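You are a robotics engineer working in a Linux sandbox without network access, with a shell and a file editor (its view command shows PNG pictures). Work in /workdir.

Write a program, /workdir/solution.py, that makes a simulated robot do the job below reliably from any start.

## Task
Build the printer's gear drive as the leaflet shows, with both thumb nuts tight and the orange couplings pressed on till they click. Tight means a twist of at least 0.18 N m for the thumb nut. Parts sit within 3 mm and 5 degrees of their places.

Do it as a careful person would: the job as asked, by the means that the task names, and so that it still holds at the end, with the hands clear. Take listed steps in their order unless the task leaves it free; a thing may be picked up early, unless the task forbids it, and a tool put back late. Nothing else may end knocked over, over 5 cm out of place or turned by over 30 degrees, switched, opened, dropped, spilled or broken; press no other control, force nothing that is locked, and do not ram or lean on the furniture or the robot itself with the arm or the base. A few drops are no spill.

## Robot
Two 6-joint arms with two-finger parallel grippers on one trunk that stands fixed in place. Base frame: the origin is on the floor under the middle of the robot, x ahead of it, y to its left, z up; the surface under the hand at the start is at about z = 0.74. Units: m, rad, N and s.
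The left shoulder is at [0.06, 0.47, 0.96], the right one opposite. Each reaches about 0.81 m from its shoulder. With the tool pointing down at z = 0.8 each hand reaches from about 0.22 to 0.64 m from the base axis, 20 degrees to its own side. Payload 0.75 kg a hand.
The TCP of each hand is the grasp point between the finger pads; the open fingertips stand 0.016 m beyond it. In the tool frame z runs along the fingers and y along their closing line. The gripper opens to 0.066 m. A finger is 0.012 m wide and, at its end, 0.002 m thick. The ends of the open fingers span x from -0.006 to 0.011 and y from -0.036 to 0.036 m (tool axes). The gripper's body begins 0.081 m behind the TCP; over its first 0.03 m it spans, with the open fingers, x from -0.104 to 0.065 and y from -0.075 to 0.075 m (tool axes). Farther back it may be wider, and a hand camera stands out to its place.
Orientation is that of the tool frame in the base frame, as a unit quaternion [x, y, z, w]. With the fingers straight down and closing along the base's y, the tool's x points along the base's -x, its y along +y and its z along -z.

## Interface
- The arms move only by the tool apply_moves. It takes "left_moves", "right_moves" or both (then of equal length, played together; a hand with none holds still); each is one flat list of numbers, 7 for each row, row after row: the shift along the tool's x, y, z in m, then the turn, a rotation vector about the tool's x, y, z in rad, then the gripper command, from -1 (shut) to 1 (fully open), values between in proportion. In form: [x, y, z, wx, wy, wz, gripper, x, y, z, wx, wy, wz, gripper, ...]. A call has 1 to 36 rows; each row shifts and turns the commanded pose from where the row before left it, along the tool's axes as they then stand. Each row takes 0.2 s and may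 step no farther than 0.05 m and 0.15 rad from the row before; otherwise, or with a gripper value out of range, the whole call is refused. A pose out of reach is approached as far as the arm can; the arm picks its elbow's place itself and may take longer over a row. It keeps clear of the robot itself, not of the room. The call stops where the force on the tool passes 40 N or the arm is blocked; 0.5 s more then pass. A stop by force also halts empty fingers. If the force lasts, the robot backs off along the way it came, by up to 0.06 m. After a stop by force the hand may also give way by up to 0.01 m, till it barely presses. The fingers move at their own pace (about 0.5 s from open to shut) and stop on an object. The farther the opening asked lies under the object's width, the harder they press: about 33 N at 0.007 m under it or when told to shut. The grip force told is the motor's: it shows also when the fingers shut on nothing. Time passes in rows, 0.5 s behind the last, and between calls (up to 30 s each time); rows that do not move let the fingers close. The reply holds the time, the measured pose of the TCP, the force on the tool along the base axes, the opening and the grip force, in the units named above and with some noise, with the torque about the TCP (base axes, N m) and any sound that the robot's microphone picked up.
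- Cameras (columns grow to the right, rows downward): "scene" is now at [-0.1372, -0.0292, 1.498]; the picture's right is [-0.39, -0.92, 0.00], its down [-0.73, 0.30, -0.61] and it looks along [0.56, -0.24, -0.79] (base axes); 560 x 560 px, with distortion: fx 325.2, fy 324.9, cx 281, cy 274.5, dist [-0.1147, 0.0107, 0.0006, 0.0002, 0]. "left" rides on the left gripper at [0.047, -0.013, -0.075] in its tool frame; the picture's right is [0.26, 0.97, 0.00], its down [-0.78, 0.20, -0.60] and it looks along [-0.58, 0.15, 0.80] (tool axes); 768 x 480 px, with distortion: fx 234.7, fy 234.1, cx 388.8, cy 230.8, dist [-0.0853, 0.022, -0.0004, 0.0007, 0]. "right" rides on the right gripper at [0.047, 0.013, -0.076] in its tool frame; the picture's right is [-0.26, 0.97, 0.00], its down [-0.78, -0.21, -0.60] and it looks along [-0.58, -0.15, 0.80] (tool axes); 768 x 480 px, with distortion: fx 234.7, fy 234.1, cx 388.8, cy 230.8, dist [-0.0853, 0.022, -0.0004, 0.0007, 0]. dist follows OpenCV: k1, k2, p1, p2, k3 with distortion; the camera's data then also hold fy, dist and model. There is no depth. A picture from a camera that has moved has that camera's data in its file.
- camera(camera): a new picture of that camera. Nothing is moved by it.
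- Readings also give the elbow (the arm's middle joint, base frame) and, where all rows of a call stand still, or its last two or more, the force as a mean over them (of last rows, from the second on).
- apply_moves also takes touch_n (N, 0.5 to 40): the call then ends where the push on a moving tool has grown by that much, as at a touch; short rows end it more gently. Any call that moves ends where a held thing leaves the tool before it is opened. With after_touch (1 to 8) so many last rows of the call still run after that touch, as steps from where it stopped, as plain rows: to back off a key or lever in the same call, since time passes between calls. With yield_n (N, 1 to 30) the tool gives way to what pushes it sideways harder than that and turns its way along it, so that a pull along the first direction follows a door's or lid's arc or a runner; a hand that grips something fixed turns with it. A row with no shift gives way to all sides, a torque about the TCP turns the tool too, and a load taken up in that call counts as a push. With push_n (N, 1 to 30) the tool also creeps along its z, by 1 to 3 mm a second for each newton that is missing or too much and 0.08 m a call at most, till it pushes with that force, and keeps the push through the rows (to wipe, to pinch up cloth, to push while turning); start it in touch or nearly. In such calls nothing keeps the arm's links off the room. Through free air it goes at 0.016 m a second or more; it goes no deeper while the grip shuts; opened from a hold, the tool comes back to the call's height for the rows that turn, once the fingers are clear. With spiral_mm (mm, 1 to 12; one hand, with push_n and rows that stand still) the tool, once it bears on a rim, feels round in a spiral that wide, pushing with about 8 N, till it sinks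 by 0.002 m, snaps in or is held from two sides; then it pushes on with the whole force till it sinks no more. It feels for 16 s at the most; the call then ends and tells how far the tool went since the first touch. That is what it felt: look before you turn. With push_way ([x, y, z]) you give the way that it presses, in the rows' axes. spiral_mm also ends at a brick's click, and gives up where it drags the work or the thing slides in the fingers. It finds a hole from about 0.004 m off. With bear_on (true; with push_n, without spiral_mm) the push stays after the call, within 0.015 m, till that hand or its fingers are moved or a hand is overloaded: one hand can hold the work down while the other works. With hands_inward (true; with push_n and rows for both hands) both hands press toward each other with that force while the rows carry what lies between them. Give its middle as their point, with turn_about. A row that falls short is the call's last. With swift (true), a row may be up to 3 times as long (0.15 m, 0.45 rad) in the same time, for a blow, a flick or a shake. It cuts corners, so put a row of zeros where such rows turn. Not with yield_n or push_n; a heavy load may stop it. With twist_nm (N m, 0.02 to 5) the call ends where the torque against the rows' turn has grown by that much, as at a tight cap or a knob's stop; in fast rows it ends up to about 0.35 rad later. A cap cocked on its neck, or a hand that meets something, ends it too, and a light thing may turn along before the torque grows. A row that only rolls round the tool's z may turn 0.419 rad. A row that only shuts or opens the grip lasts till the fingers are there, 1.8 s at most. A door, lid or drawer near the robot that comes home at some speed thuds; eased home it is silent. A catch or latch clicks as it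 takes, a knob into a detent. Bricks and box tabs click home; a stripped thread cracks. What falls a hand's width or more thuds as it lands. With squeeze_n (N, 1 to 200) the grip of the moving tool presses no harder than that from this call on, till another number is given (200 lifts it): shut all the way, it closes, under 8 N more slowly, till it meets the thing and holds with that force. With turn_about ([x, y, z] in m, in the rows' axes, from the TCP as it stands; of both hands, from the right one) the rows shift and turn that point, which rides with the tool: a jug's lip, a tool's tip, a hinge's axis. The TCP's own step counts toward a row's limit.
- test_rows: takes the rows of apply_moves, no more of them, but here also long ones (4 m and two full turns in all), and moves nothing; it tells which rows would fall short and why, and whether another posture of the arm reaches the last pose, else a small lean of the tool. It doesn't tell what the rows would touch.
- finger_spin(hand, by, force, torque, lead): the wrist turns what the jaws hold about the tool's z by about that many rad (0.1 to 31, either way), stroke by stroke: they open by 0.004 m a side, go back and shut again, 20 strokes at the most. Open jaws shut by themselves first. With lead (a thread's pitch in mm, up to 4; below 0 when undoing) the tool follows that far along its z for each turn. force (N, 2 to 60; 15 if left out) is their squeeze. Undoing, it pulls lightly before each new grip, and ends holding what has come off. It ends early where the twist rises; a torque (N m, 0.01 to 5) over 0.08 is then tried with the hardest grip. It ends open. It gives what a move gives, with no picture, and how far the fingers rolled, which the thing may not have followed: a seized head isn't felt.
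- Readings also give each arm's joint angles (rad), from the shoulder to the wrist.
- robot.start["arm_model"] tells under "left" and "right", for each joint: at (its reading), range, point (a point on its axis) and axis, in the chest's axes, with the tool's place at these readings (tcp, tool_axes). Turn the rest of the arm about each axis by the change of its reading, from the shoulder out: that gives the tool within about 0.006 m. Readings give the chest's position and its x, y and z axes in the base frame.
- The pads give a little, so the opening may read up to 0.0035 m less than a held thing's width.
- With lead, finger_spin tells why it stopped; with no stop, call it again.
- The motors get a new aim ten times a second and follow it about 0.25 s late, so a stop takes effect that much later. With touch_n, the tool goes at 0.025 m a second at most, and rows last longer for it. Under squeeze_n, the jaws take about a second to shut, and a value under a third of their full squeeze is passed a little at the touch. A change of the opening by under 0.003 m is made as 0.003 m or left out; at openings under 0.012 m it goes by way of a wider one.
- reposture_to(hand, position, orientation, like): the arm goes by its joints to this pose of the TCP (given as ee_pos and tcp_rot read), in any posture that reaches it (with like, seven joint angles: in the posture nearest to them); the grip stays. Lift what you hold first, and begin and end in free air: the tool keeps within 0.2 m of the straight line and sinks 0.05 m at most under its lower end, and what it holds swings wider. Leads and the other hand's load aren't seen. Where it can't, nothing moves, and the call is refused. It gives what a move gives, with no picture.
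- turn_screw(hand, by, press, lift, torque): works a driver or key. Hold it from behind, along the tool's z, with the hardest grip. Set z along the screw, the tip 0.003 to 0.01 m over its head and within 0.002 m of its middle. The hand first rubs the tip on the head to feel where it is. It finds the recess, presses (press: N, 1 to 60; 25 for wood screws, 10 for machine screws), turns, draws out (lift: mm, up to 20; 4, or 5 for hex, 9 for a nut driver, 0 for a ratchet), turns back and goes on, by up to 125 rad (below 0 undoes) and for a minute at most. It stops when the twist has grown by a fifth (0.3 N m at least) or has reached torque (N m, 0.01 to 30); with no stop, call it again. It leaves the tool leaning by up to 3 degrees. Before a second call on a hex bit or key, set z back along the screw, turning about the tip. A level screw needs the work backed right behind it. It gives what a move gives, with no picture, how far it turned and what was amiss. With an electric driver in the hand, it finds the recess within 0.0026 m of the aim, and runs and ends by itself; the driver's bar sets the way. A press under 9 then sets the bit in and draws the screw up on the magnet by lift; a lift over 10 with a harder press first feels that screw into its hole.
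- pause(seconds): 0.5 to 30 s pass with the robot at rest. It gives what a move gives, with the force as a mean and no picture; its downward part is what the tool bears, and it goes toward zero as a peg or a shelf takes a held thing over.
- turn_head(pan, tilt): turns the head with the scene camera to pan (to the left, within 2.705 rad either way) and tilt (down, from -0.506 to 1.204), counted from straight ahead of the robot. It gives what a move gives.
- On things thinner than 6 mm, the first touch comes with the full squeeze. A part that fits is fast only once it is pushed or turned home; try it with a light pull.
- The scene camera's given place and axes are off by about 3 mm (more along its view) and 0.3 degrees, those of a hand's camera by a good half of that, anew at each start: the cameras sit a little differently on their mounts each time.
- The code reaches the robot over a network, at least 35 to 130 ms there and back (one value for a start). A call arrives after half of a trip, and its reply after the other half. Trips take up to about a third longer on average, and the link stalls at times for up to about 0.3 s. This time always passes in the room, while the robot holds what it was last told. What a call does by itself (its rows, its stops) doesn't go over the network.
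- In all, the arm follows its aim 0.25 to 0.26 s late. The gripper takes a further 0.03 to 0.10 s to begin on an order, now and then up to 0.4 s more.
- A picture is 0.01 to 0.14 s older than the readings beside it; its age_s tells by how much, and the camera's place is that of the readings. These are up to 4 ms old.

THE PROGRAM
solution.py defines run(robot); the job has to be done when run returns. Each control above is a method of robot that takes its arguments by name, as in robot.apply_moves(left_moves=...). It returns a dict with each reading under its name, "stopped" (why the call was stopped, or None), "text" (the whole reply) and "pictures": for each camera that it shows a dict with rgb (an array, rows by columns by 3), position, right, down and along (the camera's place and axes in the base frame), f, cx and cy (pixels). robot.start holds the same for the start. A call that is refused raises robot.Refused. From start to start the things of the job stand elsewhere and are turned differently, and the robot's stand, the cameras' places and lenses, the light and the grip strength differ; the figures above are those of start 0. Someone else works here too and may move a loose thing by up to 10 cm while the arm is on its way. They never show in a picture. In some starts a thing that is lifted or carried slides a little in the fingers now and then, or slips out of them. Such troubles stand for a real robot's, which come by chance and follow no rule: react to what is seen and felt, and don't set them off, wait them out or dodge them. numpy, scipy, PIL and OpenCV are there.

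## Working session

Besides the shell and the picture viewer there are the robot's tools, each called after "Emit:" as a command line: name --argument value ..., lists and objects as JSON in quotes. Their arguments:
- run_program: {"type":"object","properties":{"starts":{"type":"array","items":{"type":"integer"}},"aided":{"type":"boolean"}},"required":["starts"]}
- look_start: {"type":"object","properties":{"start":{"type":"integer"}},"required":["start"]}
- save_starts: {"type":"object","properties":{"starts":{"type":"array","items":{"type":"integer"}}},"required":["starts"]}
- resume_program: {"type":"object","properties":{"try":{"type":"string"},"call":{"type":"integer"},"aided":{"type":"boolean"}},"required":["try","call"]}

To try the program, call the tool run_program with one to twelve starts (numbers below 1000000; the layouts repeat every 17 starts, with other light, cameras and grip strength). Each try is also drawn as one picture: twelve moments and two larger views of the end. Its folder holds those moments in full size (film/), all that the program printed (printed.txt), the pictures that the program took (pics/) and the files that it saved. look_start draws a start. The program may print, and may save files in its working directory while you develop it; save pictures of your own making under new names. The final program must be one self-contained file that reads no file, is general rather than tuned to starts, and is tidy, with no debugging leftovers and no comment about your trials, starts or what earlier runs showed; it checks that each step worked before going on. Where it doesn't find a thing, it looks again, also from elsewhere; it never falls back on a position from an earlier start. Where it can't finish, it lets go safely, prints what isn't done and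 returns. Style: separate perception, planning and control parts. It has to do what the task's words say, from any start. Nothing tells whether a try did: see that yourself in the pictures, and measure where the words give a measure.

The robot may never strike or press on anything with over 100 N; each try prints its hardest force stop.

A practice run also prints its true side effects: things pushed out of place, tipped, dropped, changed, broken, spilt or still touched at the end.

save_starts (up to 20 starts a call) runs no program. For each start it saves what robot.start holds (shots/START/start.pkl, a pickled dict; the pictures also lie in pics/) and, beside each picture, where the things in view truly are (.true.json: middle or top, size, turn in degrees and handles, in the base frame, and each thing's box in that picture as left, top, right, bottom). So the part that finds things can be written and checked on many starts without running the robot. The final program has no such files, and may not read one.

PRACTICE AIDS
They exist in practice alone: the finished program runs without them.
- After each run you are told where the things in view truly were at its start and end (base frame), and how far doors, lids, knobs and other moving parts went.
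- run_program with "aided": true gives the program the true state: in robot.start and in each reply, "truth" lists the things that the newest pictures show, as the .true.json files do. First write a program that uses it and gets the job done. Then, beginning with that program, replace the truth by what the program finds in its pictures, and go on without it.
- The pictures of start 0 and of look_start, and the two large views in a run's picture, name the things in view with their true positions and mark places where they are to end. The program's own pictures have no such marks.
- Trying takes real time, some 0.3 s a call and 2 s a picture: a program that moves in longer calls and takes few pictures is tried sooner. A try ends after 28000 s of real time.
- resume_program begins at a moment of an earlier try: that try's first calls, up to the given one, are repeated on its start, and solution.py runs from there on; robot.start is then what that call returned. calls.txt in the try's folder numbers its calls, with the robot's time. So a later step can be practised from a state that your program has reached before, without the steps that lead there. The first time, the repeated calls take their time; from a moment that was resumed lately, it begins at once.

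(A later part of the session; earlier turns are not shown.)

```bash
cd /workdir; cat src/10_head.py src/20_geometry.py src/30_model.py
```

```text
"""Assembles the printer's gear drive as its leaflet shows.

The file has five parts: geometry helpers, the models of the work and the hand,
perception, planning and control. The job itself, step by step, is at the end.
"""
from copy import copy
from dataclasses import dataclass, field, replace
from functools import cached_property

import cv2
import numpy as np
from scipy import ndimage
from scipy.optimize import least_squares
from scipy.spatial.transform import Rotation

MM = 0.001
DEG = np.pi / 180
UP = np.array([0.0, 0.0, 1.0])


class Trouble(Exception):
    """A step did not work out; the message says what was seen or felt."""
# =============================================================================
# Geometry: poses are 4 x 4 matrices, twists are [shift, rotation vector]
# =============================================================================

def unit(vector):
    return vector / np.linalg.norm(vector, axis=-1, keepdims=True)


def wrap(angle):
    return (angle + np.pi) % (2 * np.pi) - np.pi


def rotation(rotvec):
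    return cv2.Rodrigues(np.array(rotvec, float))[0]


def make_pose(position=(0, 0, 0), axes=None):
    pose = np.eye(4)
    pose[:3, 3] = position
    if axes is not None:
        pose[:3, :3] = axes
    return pose


def nearest_rotation(matrix):
    u, _, vt = np.linalg.svd(np.array(matrix, float))
    return u @ vt


def level_pose(x, y, z, yaw=0.0):
    return make_pose((x, y, z), rotation(UP * yaw))


def yaw_of(pose):
    return np.arctan2(pose[1, 0], pose[0, 0])


def from_twist(twist):
    return make_pose(twist[:3], rotation(twist[3:]))


def to_twist(pose):
    return np.r_[pose[:3, 3], Rotation.from_matrix(pose[:3, :3]).as_rotvec()]


def pose_error(target, pose):
    """The shift and the turn, in base axes, that take the pose to the target."""
    return np.r_[target[:3, 3] - pose[:3, 3], Rotation.from_matrix(target[:3, :3] @ pose[:3, :3].T).as_rotvec()]


def inverse(pose):
    return make_pose(-pose[:3, :3].T @ pose[:3, 3], pose[:3, :3].T)


def transform(pose, points):
    return np.asarray(points, float) @ pose[:3, :3].T + pose[:3, 3]


def shifted(pose, shift):
    return make_pose(pose[:3, 3] + shift, pose[:3, :3])


def raised(pose, height):
    return shifted(pose, UP * height)


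def at_height(pose, z):
    return raised(pose, z - pose[2, 3])


def turn_about(point, rotvec):
    axes = rotation(rotvec)
    return make_pose(point - axes @ point, axes)


def turn_between(source, target):
    """The shortest rotation vector that takes one unit vector to another."""
    normal = np.cross(source, target)
    size = np.linalg.norm(normal)
    return normal if size < 1e-9 else normal / size * np.arctan2(size, source @ target)


def blend(start, end, share):
    turn = to_twist(inverse(start) @ end)[3:]
    return make_pose(start[:3, 3] + share * (end[:3, 3] - start[:3, 3]),
                     start[:3, :3] @ rotation(share * turn))


def circle(count):
    angles = np.arange(count) * 2 * np.pi / count
    return np.c_[np.cos(angles), np.sin(angles), np.zeros(count)]


def box_corners(xs, ys, zs):
    return np.array([(x, y, z) for x in xs for y in ys for z in zs], float)


def heading_to(source, target):
    return np.arctan2(target[1] - source[1], target[0] - source[0])


def hand_axes(heading, lean=0.0, sway=0.0):
    """The axes of a hand that points down. Its camera faces the heading, and a lean swings its tips that way."""
    return rotation(UP * heading) @ rotation([0, -lean, 0]) @ rotation([sway, 0, 0]) @ np.diag([-1.0, 1, -1])


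class Chain:
    """The kinematics of one arm, from the model that the robot tells."""

    JOINTS = [0, 1, 3, 4, 5, 6]
    BENT = np.array([0.0, 0.5, 1.3, 0.0, 1.2, 0.0])
    SPARE_STRETCH = 12 * MM

    def __init__(self, model, chest):
        self.rest = np.array(model["at"])[self.JOINTS]
        self.limits = np.array(model["range"])[self.JOINTS]
        self.axes = unit(np.array(model["axis"])[self.JOINTS]) @ chest[:3, :3].T
        self.points = transform(chest, np.array(model["point"])[self.JOINTS])
        self.tool = chest @ make_pose(model["tcp"], nearest_rotation(np.transpose(model["tool_axes"])))
        self.span = np.linalg.norm(self.points[[2, 4]] - self.points[[1, 2]], axis=1).sum() - self.SPARE_STRETCH
        self.hand_length = np.linalg.norm(self.tool[:3, 3] - self.points[4])

    @property
    def shoulder(self):
        return self.points[1]

    def forward(self, joints):
        """The tool's pose, and its Jacobian in base axes."""
        pose, axes, points = np.eye(4), [], []
        for axis, point, angle in zip(self.axes, self.points, joints - self.rest):
            axes.append(pose[:3, :3] @ axis)
            points.append(transform(pose, point))
            pose = pose @ turn_about(point, axis * angle)
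        pose = pose @ self.tool
        return pose, np.hstack([np.cross(axes, pose[:3, 3] - points), axes]).T

    def pose(self, joints):
        return self.forward(joints)[0]

    def solve(self, target, joints):
        """The joint angles near the given ones that reach the target, or come nearest to it."""
        joints = np.array(joints, float)
        for _ in range(40):
            pose, jacobian = self.forward(joints)
            miss = pose_error(target, pose)
            if np.abs(miss).max() < 1e-5:
                break
            step = np.linalg.solve(jacobian.T @ jacobian + 1e-5 * np.eye(6), jacobian.T @ miss)
            joints += step / max(1.0, np.abs(step).max() / 0.3)
        return joints

    def spare_reach(self, pose):
        """How much farther the arm could stretch with its tool at this pose."""
        return self.span - np.linalg.norm(pose[:3, 3] - self.hand_length * pose[:3, 2] - self.shoulder)

    def posture(self, pose):
        """The joint angles for a pose, with the elbow up and the wrist least rolled."""
        azimuth = heading_to(self.shoulder, pose[:3, 3] - self.hand_length * pose[:3, 2])
        joints = self.BENT + [azimuth * self.axes[0, 2], 0, 0, 0, 0, 0]
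        unrolled, jacobian = self.forward(joints)
        sine = np.cross(unrolled[:3, 1], pose[:3, 1]) @ jacobian[3:, 5]
        joints[5] = np.arctan2(sine, unrolled[:3, 1] @ pose[:3, 1])
        return self.solve(pose, joints)

    def within_reach(self, pose):
        """The pose, drawn in toward the shoulder as far as is needed to reach it."""
        wrist = pose[:3, 3] - self.hand_length * pose[:3, 2] - self.shoulder
        excess = np.linalg.norm(wrist[:2]) - np.sqrt(self.span ** 2 - wrist[2] ** 2)
        return shifted(pose, -max(excess, 0) * unit(wrist * [1, 1, 0]))
# =============================================================================
# Models: the hand, and the drive as the leaflet shows it
# =============================================================================

TABLE_Z = 0.74
TRAVEL_Z = 0.875
FULL_OPENING = 0.066
FINGERTIP_Z = 15.6 * MM
PAD_GIVE = 1.3 * MM
PAD_MIDDLE_X = 3.5  # along the tool's x, in mm

# The finger's edge as the hand's camera sees it: down its front, along its end and up its back.
# The y of these points counts outward from the finger's pad.
FINGER_EDGE = np.array([(15.85, 18.86, -22), (9.02, 0.2, 15.57), (-0.79, -0.27, 14.44), (-12.66, 3.06, -18)]) * MM
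FINGER_PIECES = [piece * MM for piece in (
    np.vstack([box_corners((-1, 9), (0, 0.3), (15.6,)), box_corners((-20, 18.4), (3.5, 26.4), (-38,))]),
    np.array([(18.6 + 9.6 * x, y, -51.3 + 9.6 * z) for x, z, _ in circle(8) for y in (10, 26)]),
    np.vstack([box_corners((-20, 15), (4, 24), (-38,)), box_corners((-24, 22), (7, 24), (-62,))]),
    box_corners((-24, 22), (7, 25), (-62, -78)))]
# The room that the hand takes up, in mm: a finger's extent along x and y at each z, and the boxes behind the fingers.
FINGER_SECTIONS = np.array([(15.6, -2, 9, 0, 0.5), (-38, -20, 19, 0, 26), (-55, -30, 28, 4, 26), (-78, -24, 22, 7, 25)])
HAND_BOXES = [((-32, 26), (-75, 75), (-103, -78)), ((42, 66), (-30, 30), (-96, -73)),
              ((-115, -55), (-28, 28), (-142, -95))]
# The front of the robot's own stand, which overhangs the table.
STAND_FRONT, STAND_LOW, STAND_TOP = 0.18, 0.775, 0.845
# The leaflet and the chart stand beyond the work, and lean back by at least this much for their height.
FARTHEST_X = 0.69
CARD_SLOPE = 0.3

# The plate's frame: the middle of its top face, x along it, y to the back.
PLATE_Z = TABLE_Z + 34 * MM
PLATE_HALF = np.array([130, 55]) * MM
PINION = np.array([-95, -25, 10]) * MM
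PINION_RADIUS = 8 * MM
PIN_RADIUS = 3 * MM
BORE_RADIUS = 3.3 * MM
BUSH_RADIUS = 4.9 * MM
THREAD_PITCH = 1 * MM


@dataclass(frozen=True)
class Kind:
    """A kind of round part. Its frame is the middle of its foot."""
    name: str
    steps: tuple  # (radius, top) of each cylinder, from the foot up, in mm
    tint: tuple  # red and blue against green, and brightness, as logarithms relative to the mat
    tip_height: float  # where the fingertips take it, in mm above its foot
    has_bore: bool = True
    grip_x: float = PAD_MIDDLE_X  # where its axis lies along the tool's x, in mm

    @property
    def stack(self):
        tops = [top for _, top in self.steps]
        return [(radius * MM, low * MM, top * MM) for (radius, top), low in zip(self.steps, [0] + tops)]

    @property
    def radius(self):
        return max(self.stack)[0]

    @property
    def waist(self):
        """The height of the middle of its widest step."""
        return np.mean(max(self.stack)[1:])

    @property
    def height(self):
        return self.steps[-1][1] * MM

    @property
    def grip_width(self):
        return 2 * self.steps[-1][0] * MM


SPACER = Kind("brass spacer", ((7, 30),), (0.27, -0.66, -0.5), 6)
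BLUE = Kind("blue gear", ((13.7, 17), (6.5, 27)), (-0.03, 0.42, -0.48), 20.5)
RED = Kind("red gear", ((26.6, 8), (12.7, 17), (6.5, 27)), (0.92, -0.06, -0.54), 20.5)
WHITE = Kind("white gear", ((28.6, 8), (11.7, 17), (6.5, 27)), (0.27, -0.03, 0.40), 20.5)
YELLOW = Kind("yellow gear", ((15.6, 8), (6.5, 18)), (0.40, -0.57, 0.27), 11.5)
GREEN = Kind("green gear", ((22.6, 8), (6.5, 18)), (-0.16, -0.24, 0.0), 11.5)
BLACK = Kind("black gear", ((24.6, 8), (6.5, 18)), (0.27, 0.02, -0.80), 11.5)
NUT = Kind("thumb nut", ((7, 4), (13, 14)), (0.26, 0.01, -0.44), 4, grip_x=1.5)
COUPLING = Kind("orange coupling", ((10, 15),), (0.76, -0.67, -0.1), 4, has_bore=False)
METAL_TINT = (0.15, 0.04, 0.2)
TINT_SPREAD = np.array([0.07, 0.12, 0.22])
KINDS = (SPACER, BLUE, RED, WHITE, YELLOW, GREEN, BLACK, NUT, COUPLING)
# To the fingers, the cover, one of its flanges and the two pins by which the plate is slid are like round parts.
COVER = Kind("cover", ((28, 11),), (), 2, has_bore=False)
FLANGE = Kind("cover's flange", ((1, 11),), (), 4, has_bore=False)
HANDLE = Kind("plate's middle pins", ((17.6, 34),), (), 13, has_bore=False)


@dataclass(frozen=True)
class Seat:
    """Where a part belongs, in mm in the plate's frame: on a pin, with its foot at a height."""
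    name: str
    kind: Kind
    place: tuple
    foot: float
    pin_top: float

    @property
    def pose(self):
        return make_pose(np.r_[self.place, self.foot] * MM)


STUDS = ((-113, 13), (113, -13))
DRUM_SHAFT, FUSER_SHAFT = (-37.36, -12.22), (69.15, -11.11)
SPACER_SEATS = [Seat("spacer at the pinion's end", SPACER, STUDS[0], 0, 41),
                Seat("spacer at the other end", SPACER, STUDS[1], 0, 41)]
LOWER_SEATS = [Seat("blue gear", BLUE, (10.65, 1.6), 1.5, 34),
               Seat("red gear", RED, (47.3, 14.94), 1.5, 34),
               Seat("white gear", WHITE, (-70.25, -0.25), 1.5, 34)]
UPPER_SEATS = [Seat("middle yellow gear", YELLOW, (-12.29, 17.66), 10.5, 34),
               Seat("outer yellow gear", YELLOW, (87.65, 20.93), 10.5, 34),
               Seat("green gear", GREEN, FUSER_SHAFT, 10.5, 42),
               Seat("black gear", BLACK, DRUM_SHAFT, 10.5, 42)]
NUT_SEATS = [Seat("thumb nut at the pinion's end", NUT, STUDS[0], 32, 41),
             Seat("thumb nut at the other end", NUT, STUDS[1], 32, 41)]
COUPLING_SEATS = [Seat("coupling of the black gear", COUPLING, DRUM_SHAFT, 33, 42),
                  Seat("coupling of the green gear", COUPLING, FUSER_SHAFT, 33, 42)]
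PINNED_SEATS = SPACER_SEATS + LOWER_SEATS + UPPER_SEATS
ALL_SEATS = PINNED_SEATS + NUT_SEATS + COUPLING_SEATS
HANDLE_SEATS = (LOWER_SEATS[0], UPPER_SEATS[0])

# The cover's frame: the middle of its top face, with the plate's axes.
COVER_HALF = np.array([126, 28]) * MM
COVER_THICKNESS = 2 * MM
COVER_SEAT = make_pose((0, 0, 32 * MM))
FLANGE_HALF_LENGTH, FLANGE_HEIGHT = 80 * MM, 9 * MM
COVER_LABEL = np.array([16, -18, 0]) * MM
```

```bash
cd /workdir; cat src/40_view.py src/42_sheets.py src/45_calibration.py
```

```text
# =============================================================================
# Perception: pictures, edges and the fitting of models to them
# =============================================================================

EDGE_NOISE = 0.7


class View:
    """A picture of a hand's camera. Its pose is that of the camera in the room."""

    def __init__(self, picture):
        self.rgb = np.ascontiguousarray(picture["rgb"])
        self.focal = np.array([picture["f"], picture.get("fy", picture["f"])])
        self.centre = np.array([picture["cx"], picture["cy"]])
        self.distortion = np.array(picture.get("dist", np.zeros(5)), float)
        axes = nearest_rotation(np.transpose([picture["right"], picture["down"], picture["along"]]))
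        self.read_pose = make_pose(picture["position"], axes)
        self.pose = self.read_pose
        self.joints = None
        self.smooth = cv2.GaussianBlur(self.rgb.astype(np.float32), (0, 0), 0.7)
        self.hidden = np.zeros(self.rgb.shape[:2], bool)

    @cached_property
    def tint(self):
        """For each pixel: red and blue against green, and brightness, as logarithms relative to the mat."""
        pixels = self.smooth[::4, ::4][~self.hidden[::4, ::4]]
        red, green, blue = pixels.T
        teal = (red < 0.92 * green) & (red > 0.55 * green) & (blue > 0.75 * green) & (blue < 1.2 * green) & (green > 45)
        mat = np.median(pixels[teal], axis=0) if teal.sum() > 200 else np.array([100.0, 130.0, 120.0])
        usual = np.array([75.0, 112.0, 105.0], np.float32)
        change = np.log(self.smooth * (usual / mat).astype(np.float32) + 10) - np.log(usual + 10)
        return np.dstack([change[..., 0] - change[..., 1], change[..., 2] - change[..., 1], change[..., 1]])

    @cached_property
    def off_mat(self):
        """From 0 for a pixel of the mat, in light or shade, to 1 for one that surely is something else."""
        return np.clip(np.hypot(self.tint[..., 0], self.tint[..., 1]) / 0.2 - 0.15, 0, 1)

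    def project(self, points):
        """The pixels of points that are given in the camera's frame."""
        depth = np.maximum(points[..., 2:], np.linalg.norm(points[..., :2], axis=-1, keepdims=True) / 2.4)
        x, y = np.moveaxis(points[..., :2] / np.maximum(depth, 1e-6), -1, 0)
        k1, k2, p1, p2, k3 = self.distortion
        r2 = x * x + y * y
        radial = 1 + r2 * (k1 + r2 * (k2 + r2 * k3))
        bent = np.stack([x * radial + 2 * p1 * x * y + p2 * (r2 + 2 * x * x),
                         y * radial + p1 * (r2 + 2 * y * y) + 2 * p2 * x * y], axis=-1)
        return bent * self.focal + self.centre

    def pixels_of(self, points):
        """The pixels of points that are given in the room's frame."""
        return self.project(transform(inverse(self.pose), points))

    def rays(self, pixels):
        matrix = np.array([[self.focal[0], 0, self.centre[0]], [0, self.focal[1], self.centre[1]], [0, 0, 1]])
        flat = cv2.undistortPointsIter(np.asarray(pixels, float).reshape(-1, 1, 2), matrix, self.distortion,
                                       None, None, (cv2.TERM_CRITERIA_COUNT, 30, 0))[:, 0]
        return np.c_[flat, np.ones(len(flat))]

    def on_level(self, pixels, z):
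        """Where the pixels' rays meet the level plane at that height."""
        rays = self.rays(pixels) @ self.pose[:3, :3].T
        reach = (z - self.pose[2, 3]) / np.minimum(rays[:, 2], -1e-3)
        return self.pose[:3, 3] + rays * reach[:, None]

    @staticmethod
    def sample(image, pixels, outside=np.nan):
        where = [pixels[..., 1], pixels[..., 0]]
        if image.ndim == 2:
            return ndimage.map_coordinates(image, where, order=1, cval=outside)
        return np.stack([ndimage.map_coordinates(image[..., k], where, order=1, cval=outside)
                         for k in range(image.shape[2])], axis=-1)

    def blocked(self, pixels, mask=None):
        """Which of the pixels lie outside the picture, behind the fingers or under the mask."""
        mask = self.hidden if mask is None else self.hidden | mask
        column, row = np.moveaxis(np.rint(pixels).astype(int), -1, 0)
        inside = (column >= 1) & (column < mask.shape[1] - 1) & (row >= 1) & (row < mask.shape[0] - 1)
        return ~inside | mask[np.where(inside, row, 0), np.where(inside, column, 0)]

    def silhouette(self, solids, margin=0):
        """The mask of convex solids, each given by its corners in the camera's frame."""
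        mask = np.zeros(self.hidden.shape, np.uint8)
        for corners in solids:
            if corners[:, 2].max() <= 0:
                continue
            if len(corners) <= 16:
                corners = ((corners[:, None] + corners[None]) / 2).reshape(-1, 3)
            outline = cv2.convexHull(np.rint(self.project(corners) * 8).astype(np.int32))
            cv2.fillConvexPoly(mask, outline, 1, shift=3)
        if margin:
            mask = cv2.dilate(mask, cv2.getStructuringElement(cv2.MORPH_ELLIPSE, (2 * margin + 1,) * 2))
        return mask > 0

    def mask_of(self, solids, margin=2):
        """The mask of convex solids, each given by its corners in the room's frame."""
        return self.silhouette([transform(inverse(self.pose), solid) for solid in solids], margin)


def finger_points(points, side, opening):
    """Points of one finger in the tool's frame."""
    return np.c_[points[:, 0], side * (opening / 2 + points[:, 1]), points[:, 2]]


def finger_solids(opening):
    return [finger_points(piece, side, opening) for side in (-1, 1) for piece in FINGER_PIECES]


def image_normals(view, points, tangents, outward):
    """The pixels of outline points, and the outward normals of the outline there."""
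    pixels = view.project(points)
    along = view.project(points + 1e-4 * tangents) - pixels
    normals = unit(np.c_[along[:, 1], -along[:, 0]] + 1e-12)
    sense = np.sign(((view.project(points + 1e-4 * outward) - pixels) * normals).sum(axis=1))
    return pixels, normals * sense[:, None]


def find_steps(view, image, pixels, normals, reach, least, mask=None):
    """Finds along each normal where the image falls, or its colour changes, most steeply.

    Gives the offsets and which of them are valid."""
    offsets = np.arange(-reach - 1.5, reach + 1.51, 0.5)
    probes = pixels[:, None] + offsets[None, :, None] * normals[:, None]
    profiles = view.sample(image, probes)
    profiles[view.blocked(probes, mask)] = np.nan
    fall = profiles[:, :-4] - profiles[:, 4:]
    fall = np.nan_to_num(fall if image.ndim == 2 else np.linalg.norm(fall, axis=2), nan=-1.0)
    best = np.clip(fall.argmax(axis=1), 1, fall.shape[1] - 2)
    before, peak, after = (fall[np.arange(len(best)), best + k] for k in (-1, 0, 1))
    valid = (peak > least) & (peak >= before) & (peak >= after) & (before > 0) & (after > 0)
    fraction = 0.25 * (before - after) / np.minimum(before - 2 * peak + after, -1e-6)
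    return offsets[best + 2] + np.where(valid, fraction, 0), valid


@dataclass
class Fit:
    """A model's pose in the camera's frame, and how well the picture bears it out."""
    pose: np.ndarray
    information: np.ndarray
    inliers: int
    expected: int

    @property
    def support(self):
        return self.inliers / max(self.expected, 1)


def solve_pose(view, pose, points, targets, normals, prior, prior_information, tolerance, swell):
    """Moves the pose till the model's points lie on the found edges. Twists count in the model's frame.

    All edges may lie outward or inward alike, by about the swell in pixels."""
    information, misses, common = np.zeros((6, 6)), np.zeros(len(points)), 0.0
    for turn in range(6):
        seen = transform(pose, points)
        pixels = view.project(seen)
        misses = ((pixels - targets) * normals).sum(axis=1)
        slopes = np.stack([((view.project(seen + 1e-5 * axis) - pixels) * normals).sum(axis=1) / 1e-5
                           for axis in pose[:3, :3].T], axis=1)
        jacobian = np.hstack([slopes, np.cross(points, slopes)])
        scale = tolerance * (2 if turn < 2 and swell else 1)
        weights = 1 / (1 + ((misses - common) / scale) ** 2) ** 2 / EDGE_NOISE ** 2
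        shares = weights * swell ** 2 / (weights.sum() * swell ** 2 + 1)
        common = shares @ misses
        misses = misses - common
        information = jacobian.T @ (weights[:, None] * (jacobian - shares @ jacobian))
        pull = jacobian.T @ (weights * misses) + prior_information @ to_twist(inverse(prior) @ pose)
        pose = pose @ from_twist(-np.linalg.solve(information + prior_information, pull))
    return pose, information, misses


def fit_outline(view, image, outline, guess, prior_information, reaches, least, mask=None, swell=0.0, prior=None):
    """Fits a model to the places where the image falls off outward, from coarse to fine.

    outline(pose) gives the model's edge points with their tangents and outward directions."""
    prior = guess if prior is None else prior
    fit = Fit(guess, np.zeros((6, 6)), 0, 0)
    for reach in reaches:
        points, tangents, outward = outline(fit.pose)
        axes = fit.pose[:3, :3].T
        pixels, normals = image_normals(view, transform(fit.pose, points), tangents @ axes, outward @ axes)
        in_sight = ~view.blocked(pixels, mask)
        if in_sight.sum() < 6:
            return Fit(fit.pose, np.zeros((6, 6)), 0, int(in_sight.sum()))
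        points, pixels, normals = points[in_sight], pixels[in_sight], normals[in_sight]
        offsets, valid = find_steps(view, image, pixels, normals, reach, least, mask)
        targets = pixels + offsets[:, None] * normals
        pose, information, misses = solve_pose(view, fit.pose, points[valid], targets[valid], normals[valid],
                                               prior, prior_information, max(0.8, reach / 2), swell)
        fit = Fit(pose, information, int((np.abs(misses) < 0.9).sum()), len(points))
    return fit


def spread_information(shift, turn):
    """The information matrix of independent errors of these sizes, each a number or one for each axis."""
    return np.diag(1 / np.r_[np.broadcast_to(shift, 3), np.broadcast_to(turn, 3)] ** 2)


def locate_fingers(views, mount, opening):
    """The camera's true pose in the tool's frame, from the fingers' edges in pictures of the open hand."""
    view = copy(views[0])
    view.hidden = np.zeros_like(view.hidden)
    grey = np.median([np.log(v.smooth.mean(axis=2) + 8) for v in views], axis=0)
    shares = np.linspace(0.1, 0.85, 12)[:, None]
    points, tangents, outward = [], [], []
    for side in (-1, 1):
        corners = finger_points(FINGER_EDGE, side, opening)
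        for start, end in zip(corners, corners[1:]):
            points.append(start + shares * (end - start))
            tangents.append(np.tile(unit(end - start), (len(shares), 1)))
            outward.append(unit(points[-1] - corners.mean(axis=0)))
    edge = [np.vstack(rows) for rows in (points, tangents, outward)]
    tool = inverse(mount)
    pixels, normals = image_normals(view, transform(tool, edge[0]), *(rows @ tool[:3, :3].T for rows in edge[1:]))

    def contrast(shift):
        moved = view.project(transform(tool, edge[0] + shift))
        step = view.sample(grey, moved + 2 * normals) - view.sample(grey, moved - 2 * normals)
        return np.clip(step, -0.5, 0.5).sum()

    steps = np.arange(-6, 6.1, 1.0) * MM
    guess = tool @ make_pose(max(box_corners(steps, steps, steps[::3]), key=contrast))
    fit = fit_outline(view, -grey, lambda pose: edge, guess, spread_information(3 * MM, 1e-5), (3, 2, 2), 0.08,
                      prior=tool)
    return inverse(fit.pose), fit.support
# ---- the plate and the cover

GRID_STEP = 4 * MM
GRID = np.dstack(np.meshgrid(np.arange(0.10, 0.86, GRID_STEP), np.arange(-0.90, 0.48, GRID_STEP), indexing="ij"))


def from_above(view, image, z, mask=None):
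    """The image's value at each cell of the grid at that height, and nan where the cell isn't well seen."""
    points = np.dstack([GRID, np.full(GRID.shape[:2], z)])
    pixels, sight = view.pixels_of(points), points - view.pose[:3, 3]
    seen = ~view.blocked(pixels, mask) & (np.hypot(sight[..., 0], sight[..., 1]) < -2.2 * sight[..., 2])
    return np.where(seen, view.sample(image, pixels, 0), np.nan)


def find_sheet(views, half, z, avoid=None):
    """The rough pose of a level rectangle with mat all round it, up to half a turn, or None."""
    layers = np.array([from_above(view, view.off_mat, z) for view in views])
    evidence = np.nansum(2 * layers - 1, axis=0) / np.maximum(np.isfinite(layers).sum(axis=0), 1)
    if avoid is not None:
        evidence[avoid] = np.minimum(evidence[avoid], 0)
    reach = int(np.hypot(*half) / GRID_STEP) + 6
    cells = np.dstack(np.mgrid[-reach:reach + 1, -reach:reach + 1]) * GRID_STEP
    best_score, best = 1.05, None
    for yaw in np.arange(0, np.pi, 3 * DEG):
        beyond = (np.abs(cells @ rotation(UP * yaw)[:2, :2]) - half).max(axis=2)
        inside, ring = beyond < -2 * MM, (beyond > 4 * MM) & (beyond < 18 * MM)
        scores = cv2.filter2D(evidence, -1, inside / inside.sum() - ring / ring.sum(), borderType=cv2.BORDER_CONSTANT)
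        cell = np.unravel_index(scores.argmax(), scores.shape)
        if scores[cell] > best_score:
            best_score, best = scores[cell], level_pose(*GRID[cell], z, yaw)
    return best


def turned_to_mark(views, pose, mark):
    """The pose, or the one half a turn from it, whichever has something yellow at the mark. None if unclear."""
    poses = [pose, pose @ level_pose(0, 0, 0, np.pi)]
    patch = mark + np.vstack([circle(8) * 2.5 * MM, circle(8) * 4.5 * MM])
    yellowness = []
    for option in poses:
        seen = [(view, view.pixels_of(transform(option, patch))) for view in views]
        values = [-view.sample(view.tint[..., 1], pixels).mean() for view, pixels in seen
                  if not view.blocked(pixels).any()]
        yellowness.append(np.median(values) if values else 0.0)
    return poses[int(np.argmax(yellowness))] if abs(yellowness[0] - yellowness[1]) > 0.12 else None


def rectangle_outline(half, step=2 * MM):
    points, outward = [], []
    for axis in (0, 1):
        for side in (-1, 1):
            for place in np.arange(step - half[1 - axis], half[1 - axis] - step / 2, step):
                point, normal = np.array([place, place, 0.0]), np.zeros(3)
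                point[axis], normal[axis] = side * half[axis], side
                points.append(point)
                outward.append(normal)
    return np.array(points), np.cross(UP, outward), np.array(outward)


def cover_outline():
    """The edges of the cover's ends, where it has no flanges, and the rims of its holes."""
    points, _, outward = rectangle_outline(COVER_HALF)
    ends = np.abs(points[:, 0]) > FLANGE_HALF_LENGTH + 15 * MM
    ring = circle(14)
    points = np.vstack([points[ends]] + [np.r_[seat.place, 0] * MM + ring * 3.8 * MM for seat in PINNED_SEATS])
    outward = np.vstack([outward[ends]] + [-ring] * len(PINNED_SEATS))
    return points, np.cross(UP, outward), outward


PLATE_OUTLINE = rectangle_outline(PLATE_HALF)
COVER_OUTLINE = cover_outline()


def fit_plate(view, guess, prior_information, reaches, mask=None):
    """The plate's pose in the camera's frame. Its bare metal stands out from the mat by its red."""
    return fit_outline(view, view.smooth[..., 0], lambda pose: PLATE_OUTLINE, guess, prior_information,
                       reaches, 6, mask)


def fit_cover(view, guess, prior_information, reaches, mask=None):
    return fit_outline(view, view.smooth[..., 0], lambda pose: COVER_OUTLINE, guess, prior_information,
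                       reaches, 6, mask, swell=0.5)


def sheet_solid(pose, half, low, top):
    return transform(pose, box_corners((-half[0], half[0]), (-half[1], half[1]), (low, top)))


def cover_solids(pose):
    return [sheet_solid(pose, COVER_HALF, -COVER_THICKNESS, 0),
            sheet_solid(pose, (FLANGE_HALF_LENGTH, COVER_HALF[1]), 0, FLANGE_HEIGHT)]


def sheet_distance(pose, half, points):
    """How far level points lie outside a rectangle; below zero inside it."""
    beyond = np.abs((points[..., :2] - pose[:2, 3]) @ pose[:2, :2]) - half
    return np.linalg.norm(np.maximum(beyond, 0), axis=-1) + np.minimum(beyond.max(axis=-1), 0)
# ---- the arms' own errors

class Calibration:
    """How an arm truly stands, against its readings: its joints' offsets, its base's tilt and its camera's mount.

    Pictures cannot tell where the arm's base is. That is settled by the fingertips lying about where they are read.
    """

    # Five joints, the camera's turn, the base's tilt, the base's height and the hand's shift on the wrist.
    SPREAD = np.r_[np.array([0.3, 0.3, 4.0, 2.5, 4.0, 0.15, 0.15, 0.15, 0.4, 0.4]) * DEG, 1.5 * MM, MM, MM]
    PLATE_SPREAD = np.array([0.05, 0.05, 0.3])
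    REPEATABILITY = np.diag(np.r_[[0.5 * MM] * 3, [0.12 * DEG] * 3] ** 2)
    USUAL_REACH = 0.45

    def __init__(self, chain, mount):
        self.told_chain = chain
        self.told_mount = self.finger_mount = mount
        self.usual_pose = make_pose(chain.shoulder + (self.USUAL_REACH, 0, -0.16), hand_axes(0))
        self.usual_joints = chain.posture(self.usual_pose)
        self.prior = self.posterior = (0 * self.SPREAD, np.diag(1 / self.SPREAD))
        self.adopt(self.prior[0])

    def _model(self, values):
        chain = copy(self.told_chain)
        chain.rest = chain.rest - np.r_[0, values[:5]]
        base = raised(turn_about(chain.points[0], np.r_[values[8:10], 0]), values[10])
        chain.axes, chain.points = chain.axes @ base[:3, :3].T, transform(base, chain.points)
        chain.tool = base @ chain.tool @ make_pose(np.r_[values[11:13], 0])
        ahead, aside, _ = (chain.pose(self.usual_joints) - self.usual_pose)[:3, 3]
        chain.rest[0] += aside / self.USUAL_REACH * chain.axes[0, 2]
        chain.points, chain.tool = chain.points - (ahead, 0, 0), shifted(chain.tool, (-ahead, 0, 0))
        return chain, turn_about(UP * FINGERTIP_Z, values[5:8]) @ self.finger_mount

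    def adopt(self, values):
        self.values = values
        self.chain, self.mount = self._model(values)

    def place(self, view):
        view.pose = self.chain.pose(view.joints) @ self.mount

    def learn(self, sightings, plate):
        """Fits the offsets to sightings (view, fit) of a plate that stood still. Gives its pose and each miss."""
        whiteners = [np.linalg.cholesky(np.linalg.inv(
            np.linalg.inv(fit.information + spread_information(0.1, 1.0)) + self.REPEATABILITY)).T
            for _, fit in sightings]

        def moved_plate(values):
            return plate @ level_pose(*values[-3:-1], 0, values[-1])

        def misses(values):
            (chain, mount), place = self._model(values), moved_plate(values)
            rows = [whiten @ to_twist(inverse(chain.pose(view.joints) @ mount @ fit.pose) @ place)
                    for (view, fit), whiten in zip(sightings, whiteners)]
            return np.r_[np.ravel(rows), self.prior[1] @ (values[:-3] - self.prior[0]), values[-3:] / self.PLATE_SPREAD]

        result = least_squares(misses, np.r_[self.values, np.zeros(3)], x_scale=0.01, max_nfev=8)
        self.adopt(result.x[:-3])
        covariance = np.linalg.inv(result.jac.T @ result.jac)[:-3, :-3]
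        self.posterior = (self.values, np.linalg.cholesky(np.linalg.inv(covariance)).T)
        return moved_plate(result.x), np.linalg.norm(result.fun[:6 * len(sightings)].reshape(-1, 6), axis=1)


def calibrate(calibration, views):
    """Learns an arm's offsets from its pictures of the plate. Gives the plate's pose up to half a turn, or None."""
    plate, sightings = None, []
    for view in views:
        calibration.place(view)
        guess = find_sheet([view], PLATE_HALF, PLATE_Z) if plate is None else plate
        if guess is None:
            continue
        reaches = (20, 12, 6, 3, 2, 2) if len(sightings) < 2 else (10, 6, 3, 2, 2)
        fit = fit_plate(view, inverse(view.pose) @ guess, spread_information(0.03, 0.15), reaches)
        if fit.support > 0.75 and fit.inliers > 120:
            sightings.append((view, fit))
            plate, _ = calibration.learn(sightings, guess)
    while len(sightings) > 2:
        plate, misses = calibration.learn(sightings, plate)
        if misses.max() < 8:
            calibration.prior = calibration.posterior
            for view in views:
                calibration.place(view)
            return plate
        del sightings[misses.argmax()]
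    calibration.adopt(calibration.prior[0])
    return None
```

```bash
cd /workdir; cat src/50_parts.py src/55_layout.py src/60_plan.py
```

```text
# ---- the round parts

def tint_distance(tint, other, spread=TINT_SPREAD):
    return np.linalg.norm((tint - np.asarray(other)) / spread, axis=-1)


def stack_solids(kind, pose):
    return [transform(pose, np.vstack([circle(12) * 1.04 * radius + UP * z for z in (low, top)]))
            for radius, low, top in kind.stack]


def behind_stack(stack, eye, points):
    """Which of the sight lines from the eye through the points meet one of the cylinders."""
    rays = points - eye
    met = np.zeros(len(points), bool)
    for radius, low, top in stack:
        first, last = (eye[:2] + rays[:, :2] * ((z - eye[2]) / rays[:, 2])[:, None] for z in (top, low))
        run = last - first
        share = np.clip(-(first * run).sum(axis=1) / ((run * run).sum(axis=1) + 1e-12), 0, 1)
        met |= np.linalg.norm(first + share[:, None] * run, axis=1) < radius
    return met


def stack_outline(stack, pose):
    """The outline of stacked cylinders against their background, seen from the camera's origin."""
    eye = inverse(pose)[:3, 3]
    points, tangents, outward = [], [], []
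    for radius, low, top in stack:
        ring = circle(int(24 + radius / MM * 2))
        for z in (low, top):
            points.append(ring * radius + UP * z)
            tangents.append(np.cross(UP, ring))
            outward.append(ring)
        if np.hypot(*eye[:2]) > radius:
            for side in (-1, 1):
                angle = np.arctan2(eye[1], eye[0]) + side * np.arccos(radius / np.hypot(*eye[:2]))
                heights = np.arange(low + MM, top, 2 * MM)[:, None]
                outward.append(np.tile([np.cos(angle), np.sin(angle), 0], (len(heights), 1)))
                points.append(outward[-1] * radius + UP * heights)
                tangents.append(np.tile(UP, (len(heights), 1)))
    points, tangents, outward = (np.vstack(rows) for rows in (points, tangents, outward))
    free = ~behind_stack(stack, eye, points + 0.1 * MM * outward)
    return points[free], tangents[free], outward[free]


def bore_outline(kind):
    ring = circle(24)
    return ring * BORE_RADIUS + UP * kind.height, np.cross(UP, ring), -ring


STANDING = spread_information([30 * MM, 30 * MM, 0.01 * MM], 1e-4)


def fit_silhouette(view, image, kind, guess, reaches, mask=None):
    """Fits a standing part to an image that is high where it is, and then to the picture's own edges."""
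    def outline(pose):
        return stack_outline(kind.stack, pose)

    rough = fit_outline(view, image, outline, guess, STANDING, reaches, 0.2, mask, 1.0)
    return fit_outline(view, view.smooth, outline, rough.pose, STANDING, (2, 2), 8, mask, 0.5, guess)


def fit_bore(view, kind, guess, reaches):
    return fit_outline(view, view.smooth.sum(axis=2), lambda pose: bore_outline(kind), guess, STANDING,
                       reaches, 12, swell=1.0)


def fit_bush(view, guess):
    """A nut that is roughly known, by the rim of its brass bush."""
    ring = circle(24)
    outline = ring * BUSH_RADIUS + UP * NUT.height, np.cross(UP, ring), ring
    return fit_outline(view, -view.tint[..., 1], lambda pose: outline, guess, STANDING, (16, 8, 3, 2), 0.15, swell=1.0)


def fit_held(view, kind, guess):
    """A part between the fingers, by what shows against any background: its bore, or else its colour."""
    if kind.has_bore:
        return fit_bore(view, kind, guess, (3, 2, 2))
    return fit_outline(view, view.tint[..., 0] - view.tint[..., 1], lambda pose: stack_outline(kind.stack, pose),
                       guess, STANDING, (3, 2, 2), 0.3, swell=1.0)


@dataclass(eq=False)
class Part:
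    """A round part that stands on the mat."""
    kind: Kind
    place: np.ndarray
    weight: float = 0.0

    @property
    def pose(self):
        return level_pose(*self.place, TABLE_Z)


def match_blob(view, kind, pixels, inside):
    """Puts a part where its outline covers a blob best. Gives its place and the share of overlap."""
    eye = view.pose[:3, 3]
    ground = view.on_level(pixels, TABLE_Z)
    middle = view.on_level(pixels[inside].mean(axis=0), TABLE_Z + kind.height / 3)[0]
    place = np.r_[middle[:2], TABLE_Z]
    for _ in range(3):
        covered = behind_stack(kind.stack, eye - place, ground - place)
        if not covered.any():
            return place[:2], 0.0
        place = place + ground[inside].mean(axis=0) - ground[covered].mean(axis=0)
    return place[:2], (covered & inside).sum() / (covered | inside).sum()


def sight_parts(view, solids):
    """The parts that stand free on the mat in a picture. What lies behind the solids is left out."""
    hidden = view.hidden | view.mask_of(solids)
    edge = ndimage.binary_dilation(hidden, border_value=1)
    labels, _ = ndimage.label(ndimage.binary_fill_holes((view.off_mat > 0.6) & ~hidden))
    parts = []
    for number, window in enumerate(ndimage.find_objects(labels), 1):
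        size = max(side.stop - side.start for side in window)
        if not 6 <= size <= 220:
            continue
        window = tuple(slice(max(side.start - size // 3, 0), side.stop + size // 3, 1 + size // 40) for side in window)
        blob, seen = labels[window] == number, ~hidden[window]
        core = ndimage.binary_erosion(blob, iterations=1 + (size > 20))
        if not core.any() or (blob & edge[window]).sum() > 0.4 * np.sqrt(blob.sum()):
            continue
        rows, columns = np.indices(blob.shape)
        pixels = (np.dstack([columns, rows]) * window[0].step + [window[1].start, window[0].start])[seen]
        sight = view.on_level(pixels[blob[seen]].mean(axis=0), TABLE_Z)[0] - view.pose[:3, 3]
        if np.hypot(*sight[:2]) > -1.8 * sight[2]:
            continue
        tint = np.median(view.tint[window][core], axis=0)
        blob = ndimage.binary_fill_holes(blob & (view.tint[window][..., :2] @ tint[:2] > 0.4 * tint[:2] @ tint[:2]))
        options = []
        for kind in KINDS:
            strangeness = tint_distance(tint, kind.tint)
            if strangeness < 4.5 and blob[seen].any():
                place, overlap = match_blob(view, kind, pixels, blob[seen])
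                options.append(Part(kind, place, overlap - 0.5 - 0.012 * strangeness ** 2))
        best = max(options, key=lambda part: part.weight, default=None)
        if best and best.weight > 0:
            best.weight *= min(1.0, 0.25 / np.linalg.norm(sight)) ** 2
            parts.append(best)
    return parts


def merge_sightings(sightings):
    """One part for each place where some were seen, of the kind that most of the weight speaks for."""
    parts, rest = [], sorted(sightings, key=lambda part: -part.weight)
    while rest:
        group = [part for part in rest if np.linalg.norm(part.place - rest[0].place) < 16 * MM]
        rest = [part for part in rest if part not in group]
        kind = max(KINDS, key=lambda kind: sum(part.weight for part in group if part.kind is kind))
        places, weights = zip(*[(part.place, part.weight) for part in group if part.kind is kind])
        parts.append(Part(kind, np.average(places, axis=0, weights=weights), sum(weights)))
    return sorted(parts, key=lambda part: -part.weight)


def likeness(view, kind):
    """From 0 to 1 for each pixel: how well its colour suits that kind of part, in light or shade."""
    return np.clip(1.6 - 0.4 * tint_distance(view.tint, kind.tint, TINT_SPREAD * (1.2, 1.2, 1.8)), 0, 1) * view.off_mat


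def search_by_colour(views, kind, solids, allowed):
    """Looks for a part that does not stand free, as a patch of its colour and size in the allowed cells."""
    layers = np.array([from_above(view, likeness(view, kind), TABLE_Z + kind.waist, view.mask_of(solids))
                       for view in views])
    count = np.isfinite(layers).sum(axis=0)
    evidence = np.nansum(layers, axis=0) / np.maximum(count, 2)
    reach = int(kind.radius / GRID_STEP) + 6
    distance = np.hypot(*np.mgrid[-reach:reach + 1, -reach:reach + 1]) * GRID_STEP - kind.radius
    inside, ring = distance < -MM, (distance > 6 * MM) & (distance < 16 * MM)
    scores = cv2.filter2D(evidence, -1, inside / inside.sum() - ring / ring.sum(), borderType=cv2.BORDER_CONSTANT)
    cell = np.unravel_index((scores * allowed).argmax(), scores.shape)
    print('   search', kind.name, GRID[cell] / MM, scores[cell])  # dev
    return Part(kind, GRID[cell].copy()) if scores[cell] * allowed[cell] > 0.42 else None


def locate_part(view, part, solids):
    """The exact place of a part in a close picture, or None if it doesn't stand about where it is thought to."""
    kind = part.kind
    near = [seen.place for seen in sight_parts(view, solids)
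            if seen.kind is kind and np.linalg.norm(seen.place - part.place) < 20 * MM]
    guess, mask = level_pose(*(near[0] if near else part.place), TABLE_Z), view.mask_of(solids)
    image = view.off_mat if near else likeness(view, kind)
    fit = fit_silhouette(view, image, kind, inverse(view.pose) @ guess, (12, 6, 3, 2), mask)
    place = (view.pose @ fit.pose)[:2, 3]
    body = view.silhouette(stack_solids(kind, fit.pose)) & ~view.hidden & ~mask
    if fit.inliers < 12 or not body.any() or np.linalg.norm(place - guess[:2, 3]) > 10 * MM:
        return None
    filled, tint = view.off_mat[body].mean(), np.median(view.tint[body], axis=0)
    top = fit_bore(view, kind, fit.pose, (3, 2, 2)) if kind.has_bore else fit
    print('   locate', len(near), fit.inliers, fit.expected, top.inliers, top.expected, filled, tint_distance(tint, kind.tint), (guess[:2, 3] - part.place) / MM, (place - guess[:2, 3]) / MM, (top.pose - fit.pose)[:3, 3] / MM)  # dev
    upright = top.support > 0.6 and np.linalg.norm((top.pose - fit.pose)[:3, 3]) < 2.5 * MM
    return place if upright and filled > 0.65 and tint_distance(tint, kind.tint) < 4.5 else None


def seat_is_filled(view, plate, seat):
    """Whether a part is on its pin: by its colour, or by its teeth if it is as pale as the plate. None if unseen."""
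    kind, pose = seat.kind, plate @ seat.pose
    if kind is WHITE:
        points = circle(240) * (kind.radius - MM) + UP * kind.stack[0][2]
    else:
        points = circle(24) * (kind.grip_width / 2 + BORE_RADIUS + MM) / 2 + UP * kind.height
    pixels = view.pixels_of(transform(pose, points))
    in_sight = ~view.blocked(pixels)
    if in_sight.mean() < 0.4:
        return None
    tints = view.sample(view.tint, pixels[in_sight])
    if kind is WHITE:
        return np.median(np.abs(tints[2:, 2] - tints[:-2, 2])) > 0.05
    tint = np.median(tints, axis=0)
    return tint_distance(tint, kind.tint) < tint_distance(tint, METAL_TINT)


def seen_bare(views, part):
    """Whether some picture shows the bare mat where the part stood."""
    points = transform(part.pose, circle(6) * 0.6 * part.kind.radius + UP * 4 * MM)
    for view in views:
        pixels = view.pixels_of(points)
        if not view.blocked(pixels).any() and view.sample(view.off_mat, pixels).mean() < 0.3:
            return True
    return False


def mat_is_bare(view, points, solids):
    """Whether a picture shows nothing but the mat, and the solids, at these points."""
    pixels = view.pixels_of(points)
    covered = view.sample(view.off_mat, pixels[~view.blocked(pixels, view.mask_of(solids, 4))]) > 0.6
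    print('   bare', len(pixels), len(covered), covered.sum())  # dev
    return covered.sum() < 6


def bare_cells(views, solids):
    """For each cell of the grid: in how many pictures it is seen, and whether any shows the bare mat there."""
    layers = np.array([from_above(view, view.off_mat, TABLE_Z, view.mask_of(solids, 4)) for view in views])
    return np.isfinite(layers).sum(axis=0), (layers < 0.5).any(axis=0)


def mat_extent(views, solids):
    """The least and the greatest x and y of the mat. It begins at the table's front edge."""
    count, bare = bare_cells(views, solids)
    rows, columns = (np.flatnonzero(bare.sum(axis=axis) > 0.4 * np.maximum((count > 0).sum(axis=axis), 40))
                     for axis in (1, 0))
    if not rows.size or not columns.size:
        raise Trouble("the mat is not in sight")
    return GRID[rows[[0, -1]], columns[[0, -1]]]


def foreign_cells(views, solids):
    """The cells of the grid where something stands that is neither the mat nor one of the solids."""
    count, bare = bare_cells(views, solids)
    return ndimage.binary_opening((count >= 2) & ~bare, np.ones((5, 5)))
# ---- all that stands on the table

@dataclass
class Layout:
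    """What is known of the table. The cover is None while it is in the hand or on the plate."""
    plate: np.ndarray
    cover: np.ndarray
    parts: list
    filled: list
    covered: bool = False
    mat: np.ndarray = None  # its least and greatest x and y
    foreign: np.ndarray = field(default_factory=lambda: np.ones(GRID.shape[:2]))  # the distance to other things
    misses: list = field(default_factory=list)  # parts that were not there on a close look

    def sheets(self):
        """The pose, half size and top of each flat thing."""
        sheets = [(self.plate, PLATE_HALF, PLATE_Z)]
        if self.cover is not None:
            sheets.append((self.cover, COVER_HALF, TABLE_Z + COVER_THICKNESS + FLANGE_HEIGHT))
        if self.covered:
            seat = self.plate @ COVER_SEAT
            sheets.append((seat, COVER_HALF, seat[2, 3]))
            sheets += [(seat @ make_pose((0, side * (COVER_HALF[1] - MM), 0)), np.array([FLANGE_HALF_LENGTH, MM]),
                        seat[2, 3] + FLANGE_HEIGHT) for side in (-1, 1)]
        return sheets

    def posts(self, without=()):
        """The middle of the top and the radius of each upright cylinder."""
        posts = [(transform(self.plate, PINION), PINION_RADIUS)]
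        posts += [(transform(self.plate, np.r_[seat.place, seat.pin_top] * MM), PIN_RADIUS)
                  for seat in PINNED_SEATS if seat not in without]
        standing = [(self.plate @ seat.pose, seat.kind) for seat in self.filled]
        standing += [(part.pose, part.kind) for part in self.parts if part not in without]
        return posts + [(pose[:3, 3] + UP * top, radius) for pose, kind in standing for radius, _, top in kind.stack]

    def solids(self):
        """Boxes round the plate with all that is on it, and round the cover."""
        solids = [sheet_solid(self.plate, PLATE_HALF, TABLE_Z - PLATE_Z, 0),
                  sheet_solid(self.plate, np.array([118, 25]) * MM, 0, 42 * MM)]
        if self.filled:
            solids.append(sheet_solid(self.plate, np.array([120, 42]) * MM, 0, 20 * MM))
        if self.covered:
            solids.append(sheet_solid(self.plate, COVER_HALF, 30 * MM, 52 * MM))
        if self.cover is not None:
            solids.append(sheet_solid(self.cover, COVER_HALF, -COVER_THICKNESS, FLANGE_HEIGHT))
        return solids

    def part_solids(self):
        """Boxes round the loose parts, with some room for error."""
        return [sheet_solid(part.pose, np.full(2, part.kind.radius + 6 * MM), 0, part.kind.height) for part in self.parts]

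    def on_mat(self, points):
        """How far each of the points lies within the mat's edges."""
        return np.minimum(points[..., :2] - self.mat[0], self.mat[1] - points[..., :2]).min(axis=-1)

    def foreign_distance(self, points):
        cells = np.moveaxis((points[..., :2] - GRID[0, 0]) / GRID_STEP, -1, 0)
        return ndimage.map_coordinates(self.foreign, cells, order=1, mode="nearest")

    def clearance(self, points, without=()):
        """How far each of the points lies beside or above all things but the given parts and seats' pins."""
        z = points[..., 2]
        gaps = np.minimum(self.foreign_distance(points) + CARD_SLOPE * (z - TABLE_Z),
                          np.maximum.reduce([points[..., 0] - STAND_FRONT, z - STAND_TOP, STAND_LOW - z]))
        for pose, half, top in self.sheets():
            gaps = np.minimum(gaps, np.maximum(sheet_distance(pose, half, points), z - top))
        for (x, y, top), radius in self.posts(without):
            gaps = np.minimum(gaps, np.maximum(np.hypot(points[..., 0] - x, points[..., 1] - y) - radius, z - top))
        return gaps


def find_plate(views, former):
    """The plate's pose, the same way round as its former one. None if it isn't seen."""
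    plate = find_sheet(views, PLATE_HALF, PLATE_Z)
    if plate is not None and plate[:3, 0] @ former[:3, 0] < 0:
        plate = plate @ level_pose(0, 0, 0, np.pi)
    return plate


def find_parts(layout, views):
    """The loose parts: those that stand free, then known ones that are hidden, then those found by their colour."""
    solids = layout.solids()
    seen = merge_sightings([part for view in views for part in sight_parts(view, solids)])
    seen = [part for part in seen if layout.on_mat(part.place) > -20 * MM]
    hidden = [part for part in layout.parts if part.weight > 0 and part not in layout.misses
              and not seen_bare(views, part)]
    loose = {kind: sum(seat.kind is kind and seat not in layout.filled for seat in ALL_SEATS) for kind in KINDS}
    parts = [part for kind in KINDS for part in [part for part in seen if part.kind is kind][:loose[kind]]]

    def vacant(kind, places):
        others = parts + [part for part in layout.misses if part.kind is kind and part.weight == 0]
        gaps = [np.linalg.norm(places - part.place, axis=-1) - part.kind.radius - kind.radius for part in others]
        return np.all(np.array(gaps) > -8 * MM, axis=0) & (layout.on_mat(places) > 0) & (places[..., 0] < FARTHEST_X)

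    for kind in KINDS:
        for _ in range(loose[kind] - sum(part.kind is kind for part in parts)):
            found = next((part for part in hidden if part.kind is kind and vacant(kind, part.place)), None)
            found = found or search_by_colour(views, kind, solids, vacant(kind, GRID))
            parts += [found] if found else []
    return parts


def map_mat(layout, views, with_cover):
    """Fills in the layout what the views show on the mat round its plate."""
    layout.cover = None
    if with_cover:
        beside = sheet_distance(layout.plate, PLATE_HALF, GRID) < 5 * MM
        cover = find_sheet(views, COVER_HALF, TABLE_Z + COVER_THICKNESS, beside)
        layout.cover = None if cover is None else turned_to_mark(views, cover, COVER_LABEL)
    layout.mat = mat_extent(views, layout.solids())
    layout.parts = find_parts(layout, views)
    foreign = foreign_cells(views, layout.solids() + layout.part_solids()) & (GRID[..., 0] > layout.mat[0, 0] + 12 * MM)
    layout.foreign = (ndimage.distance_transform_edt(~foreign) - ndimage.distance_transform_edt(foreign)) * GRID_STEP
# =============================================================================
# Planning: where to look from, how to take hold, and where things may be put
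# =============================================================================

def hand_pose(x, y, z, heading, lean=0.0, sway=0.0):
    """A pose of the hand, with its angles in degrees."""
    return make_pose((x, y, z), hand_axes(heading * DEG, lean * DEG, sway * DEG))


PARKED = {"left": hand_pose(0.35, 0.28, 0.98, -25), "right": hand_pose(0.38, -0.44, 0.98, 5)}
SURVEY = {"right": [hand_pose(0.38, -0.20, 1.00, 15, 15), hand_pose(0.52, -0.20, 0.97, 20, 22),
                    hand_pose(0.32, -0.22, 0.98, 85, 15), hand_pose(0.30, -0.25, 0.98, 0, -12),
                    hand_pose(0.34, -0.32, 0.98, -75, 15), hand_pose(0.30, -0.55, 0.98, 0, -12),
                    hand_pose(0.38, -0.56, 0.98, 10, 10), hand_pose(0.50, -0.50, 0.98, 10, 20),
                    hand_pose(0.44, -0.40, 0.98, -10, 10)],
          "left": [hand_pose(0.32, 0.06, 0.98, 65, 15), hand_pose(0.34, 0.12, 0.98, -15, 12),
                   hand_pose(0.30, 0.22, 0.98, 0, -12), hand_pose(0.30, 0.02, 0.98, 0, -12),
                   hand_pose(0.48, 0.08, 0.98, -20, 22)]}
# Looks at the plate: how far short of it, how high, and the heading, lean and sway against the way to it.
PLATE_LOOKS = {"right": [(0.04, 0.95, -10, 0, 0), (0.04, 0.90, -70, 0, 0), (0.03, 0.89, 55, 0, 0),
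                         (0.05, 0.93, -10, -12, 0), (0.03, 0.90, -10, 15, 0), (0.04, 0.90, 15, 0, 20)],
               "left": [(0.10, 0.95, 0, 35, 0), (0.12, 0.92, 50, 20, 0), (0.12, 0.92, -40, 25, 0)]}


def plate_looks(chain, side, plate):
    """Poses from which the plate is seen with the wrist in different postures."""
    way = heading_to(chain.shoulder, plate[:3, 3])
    poses = []
    for short, z, heading, lean, sway in PLATE_LOOKS[side]:
        pose = hand_pose(*plate[:2, 3], z, way / DEG + heading, lean, sway)
        back = -np.array([np.cos(way), np.sin(way), 0])
        poses.append(shifted(chain.within_reach(shifted(pose, back * (short - 0.02))), back * 0.02))
    return poses
```

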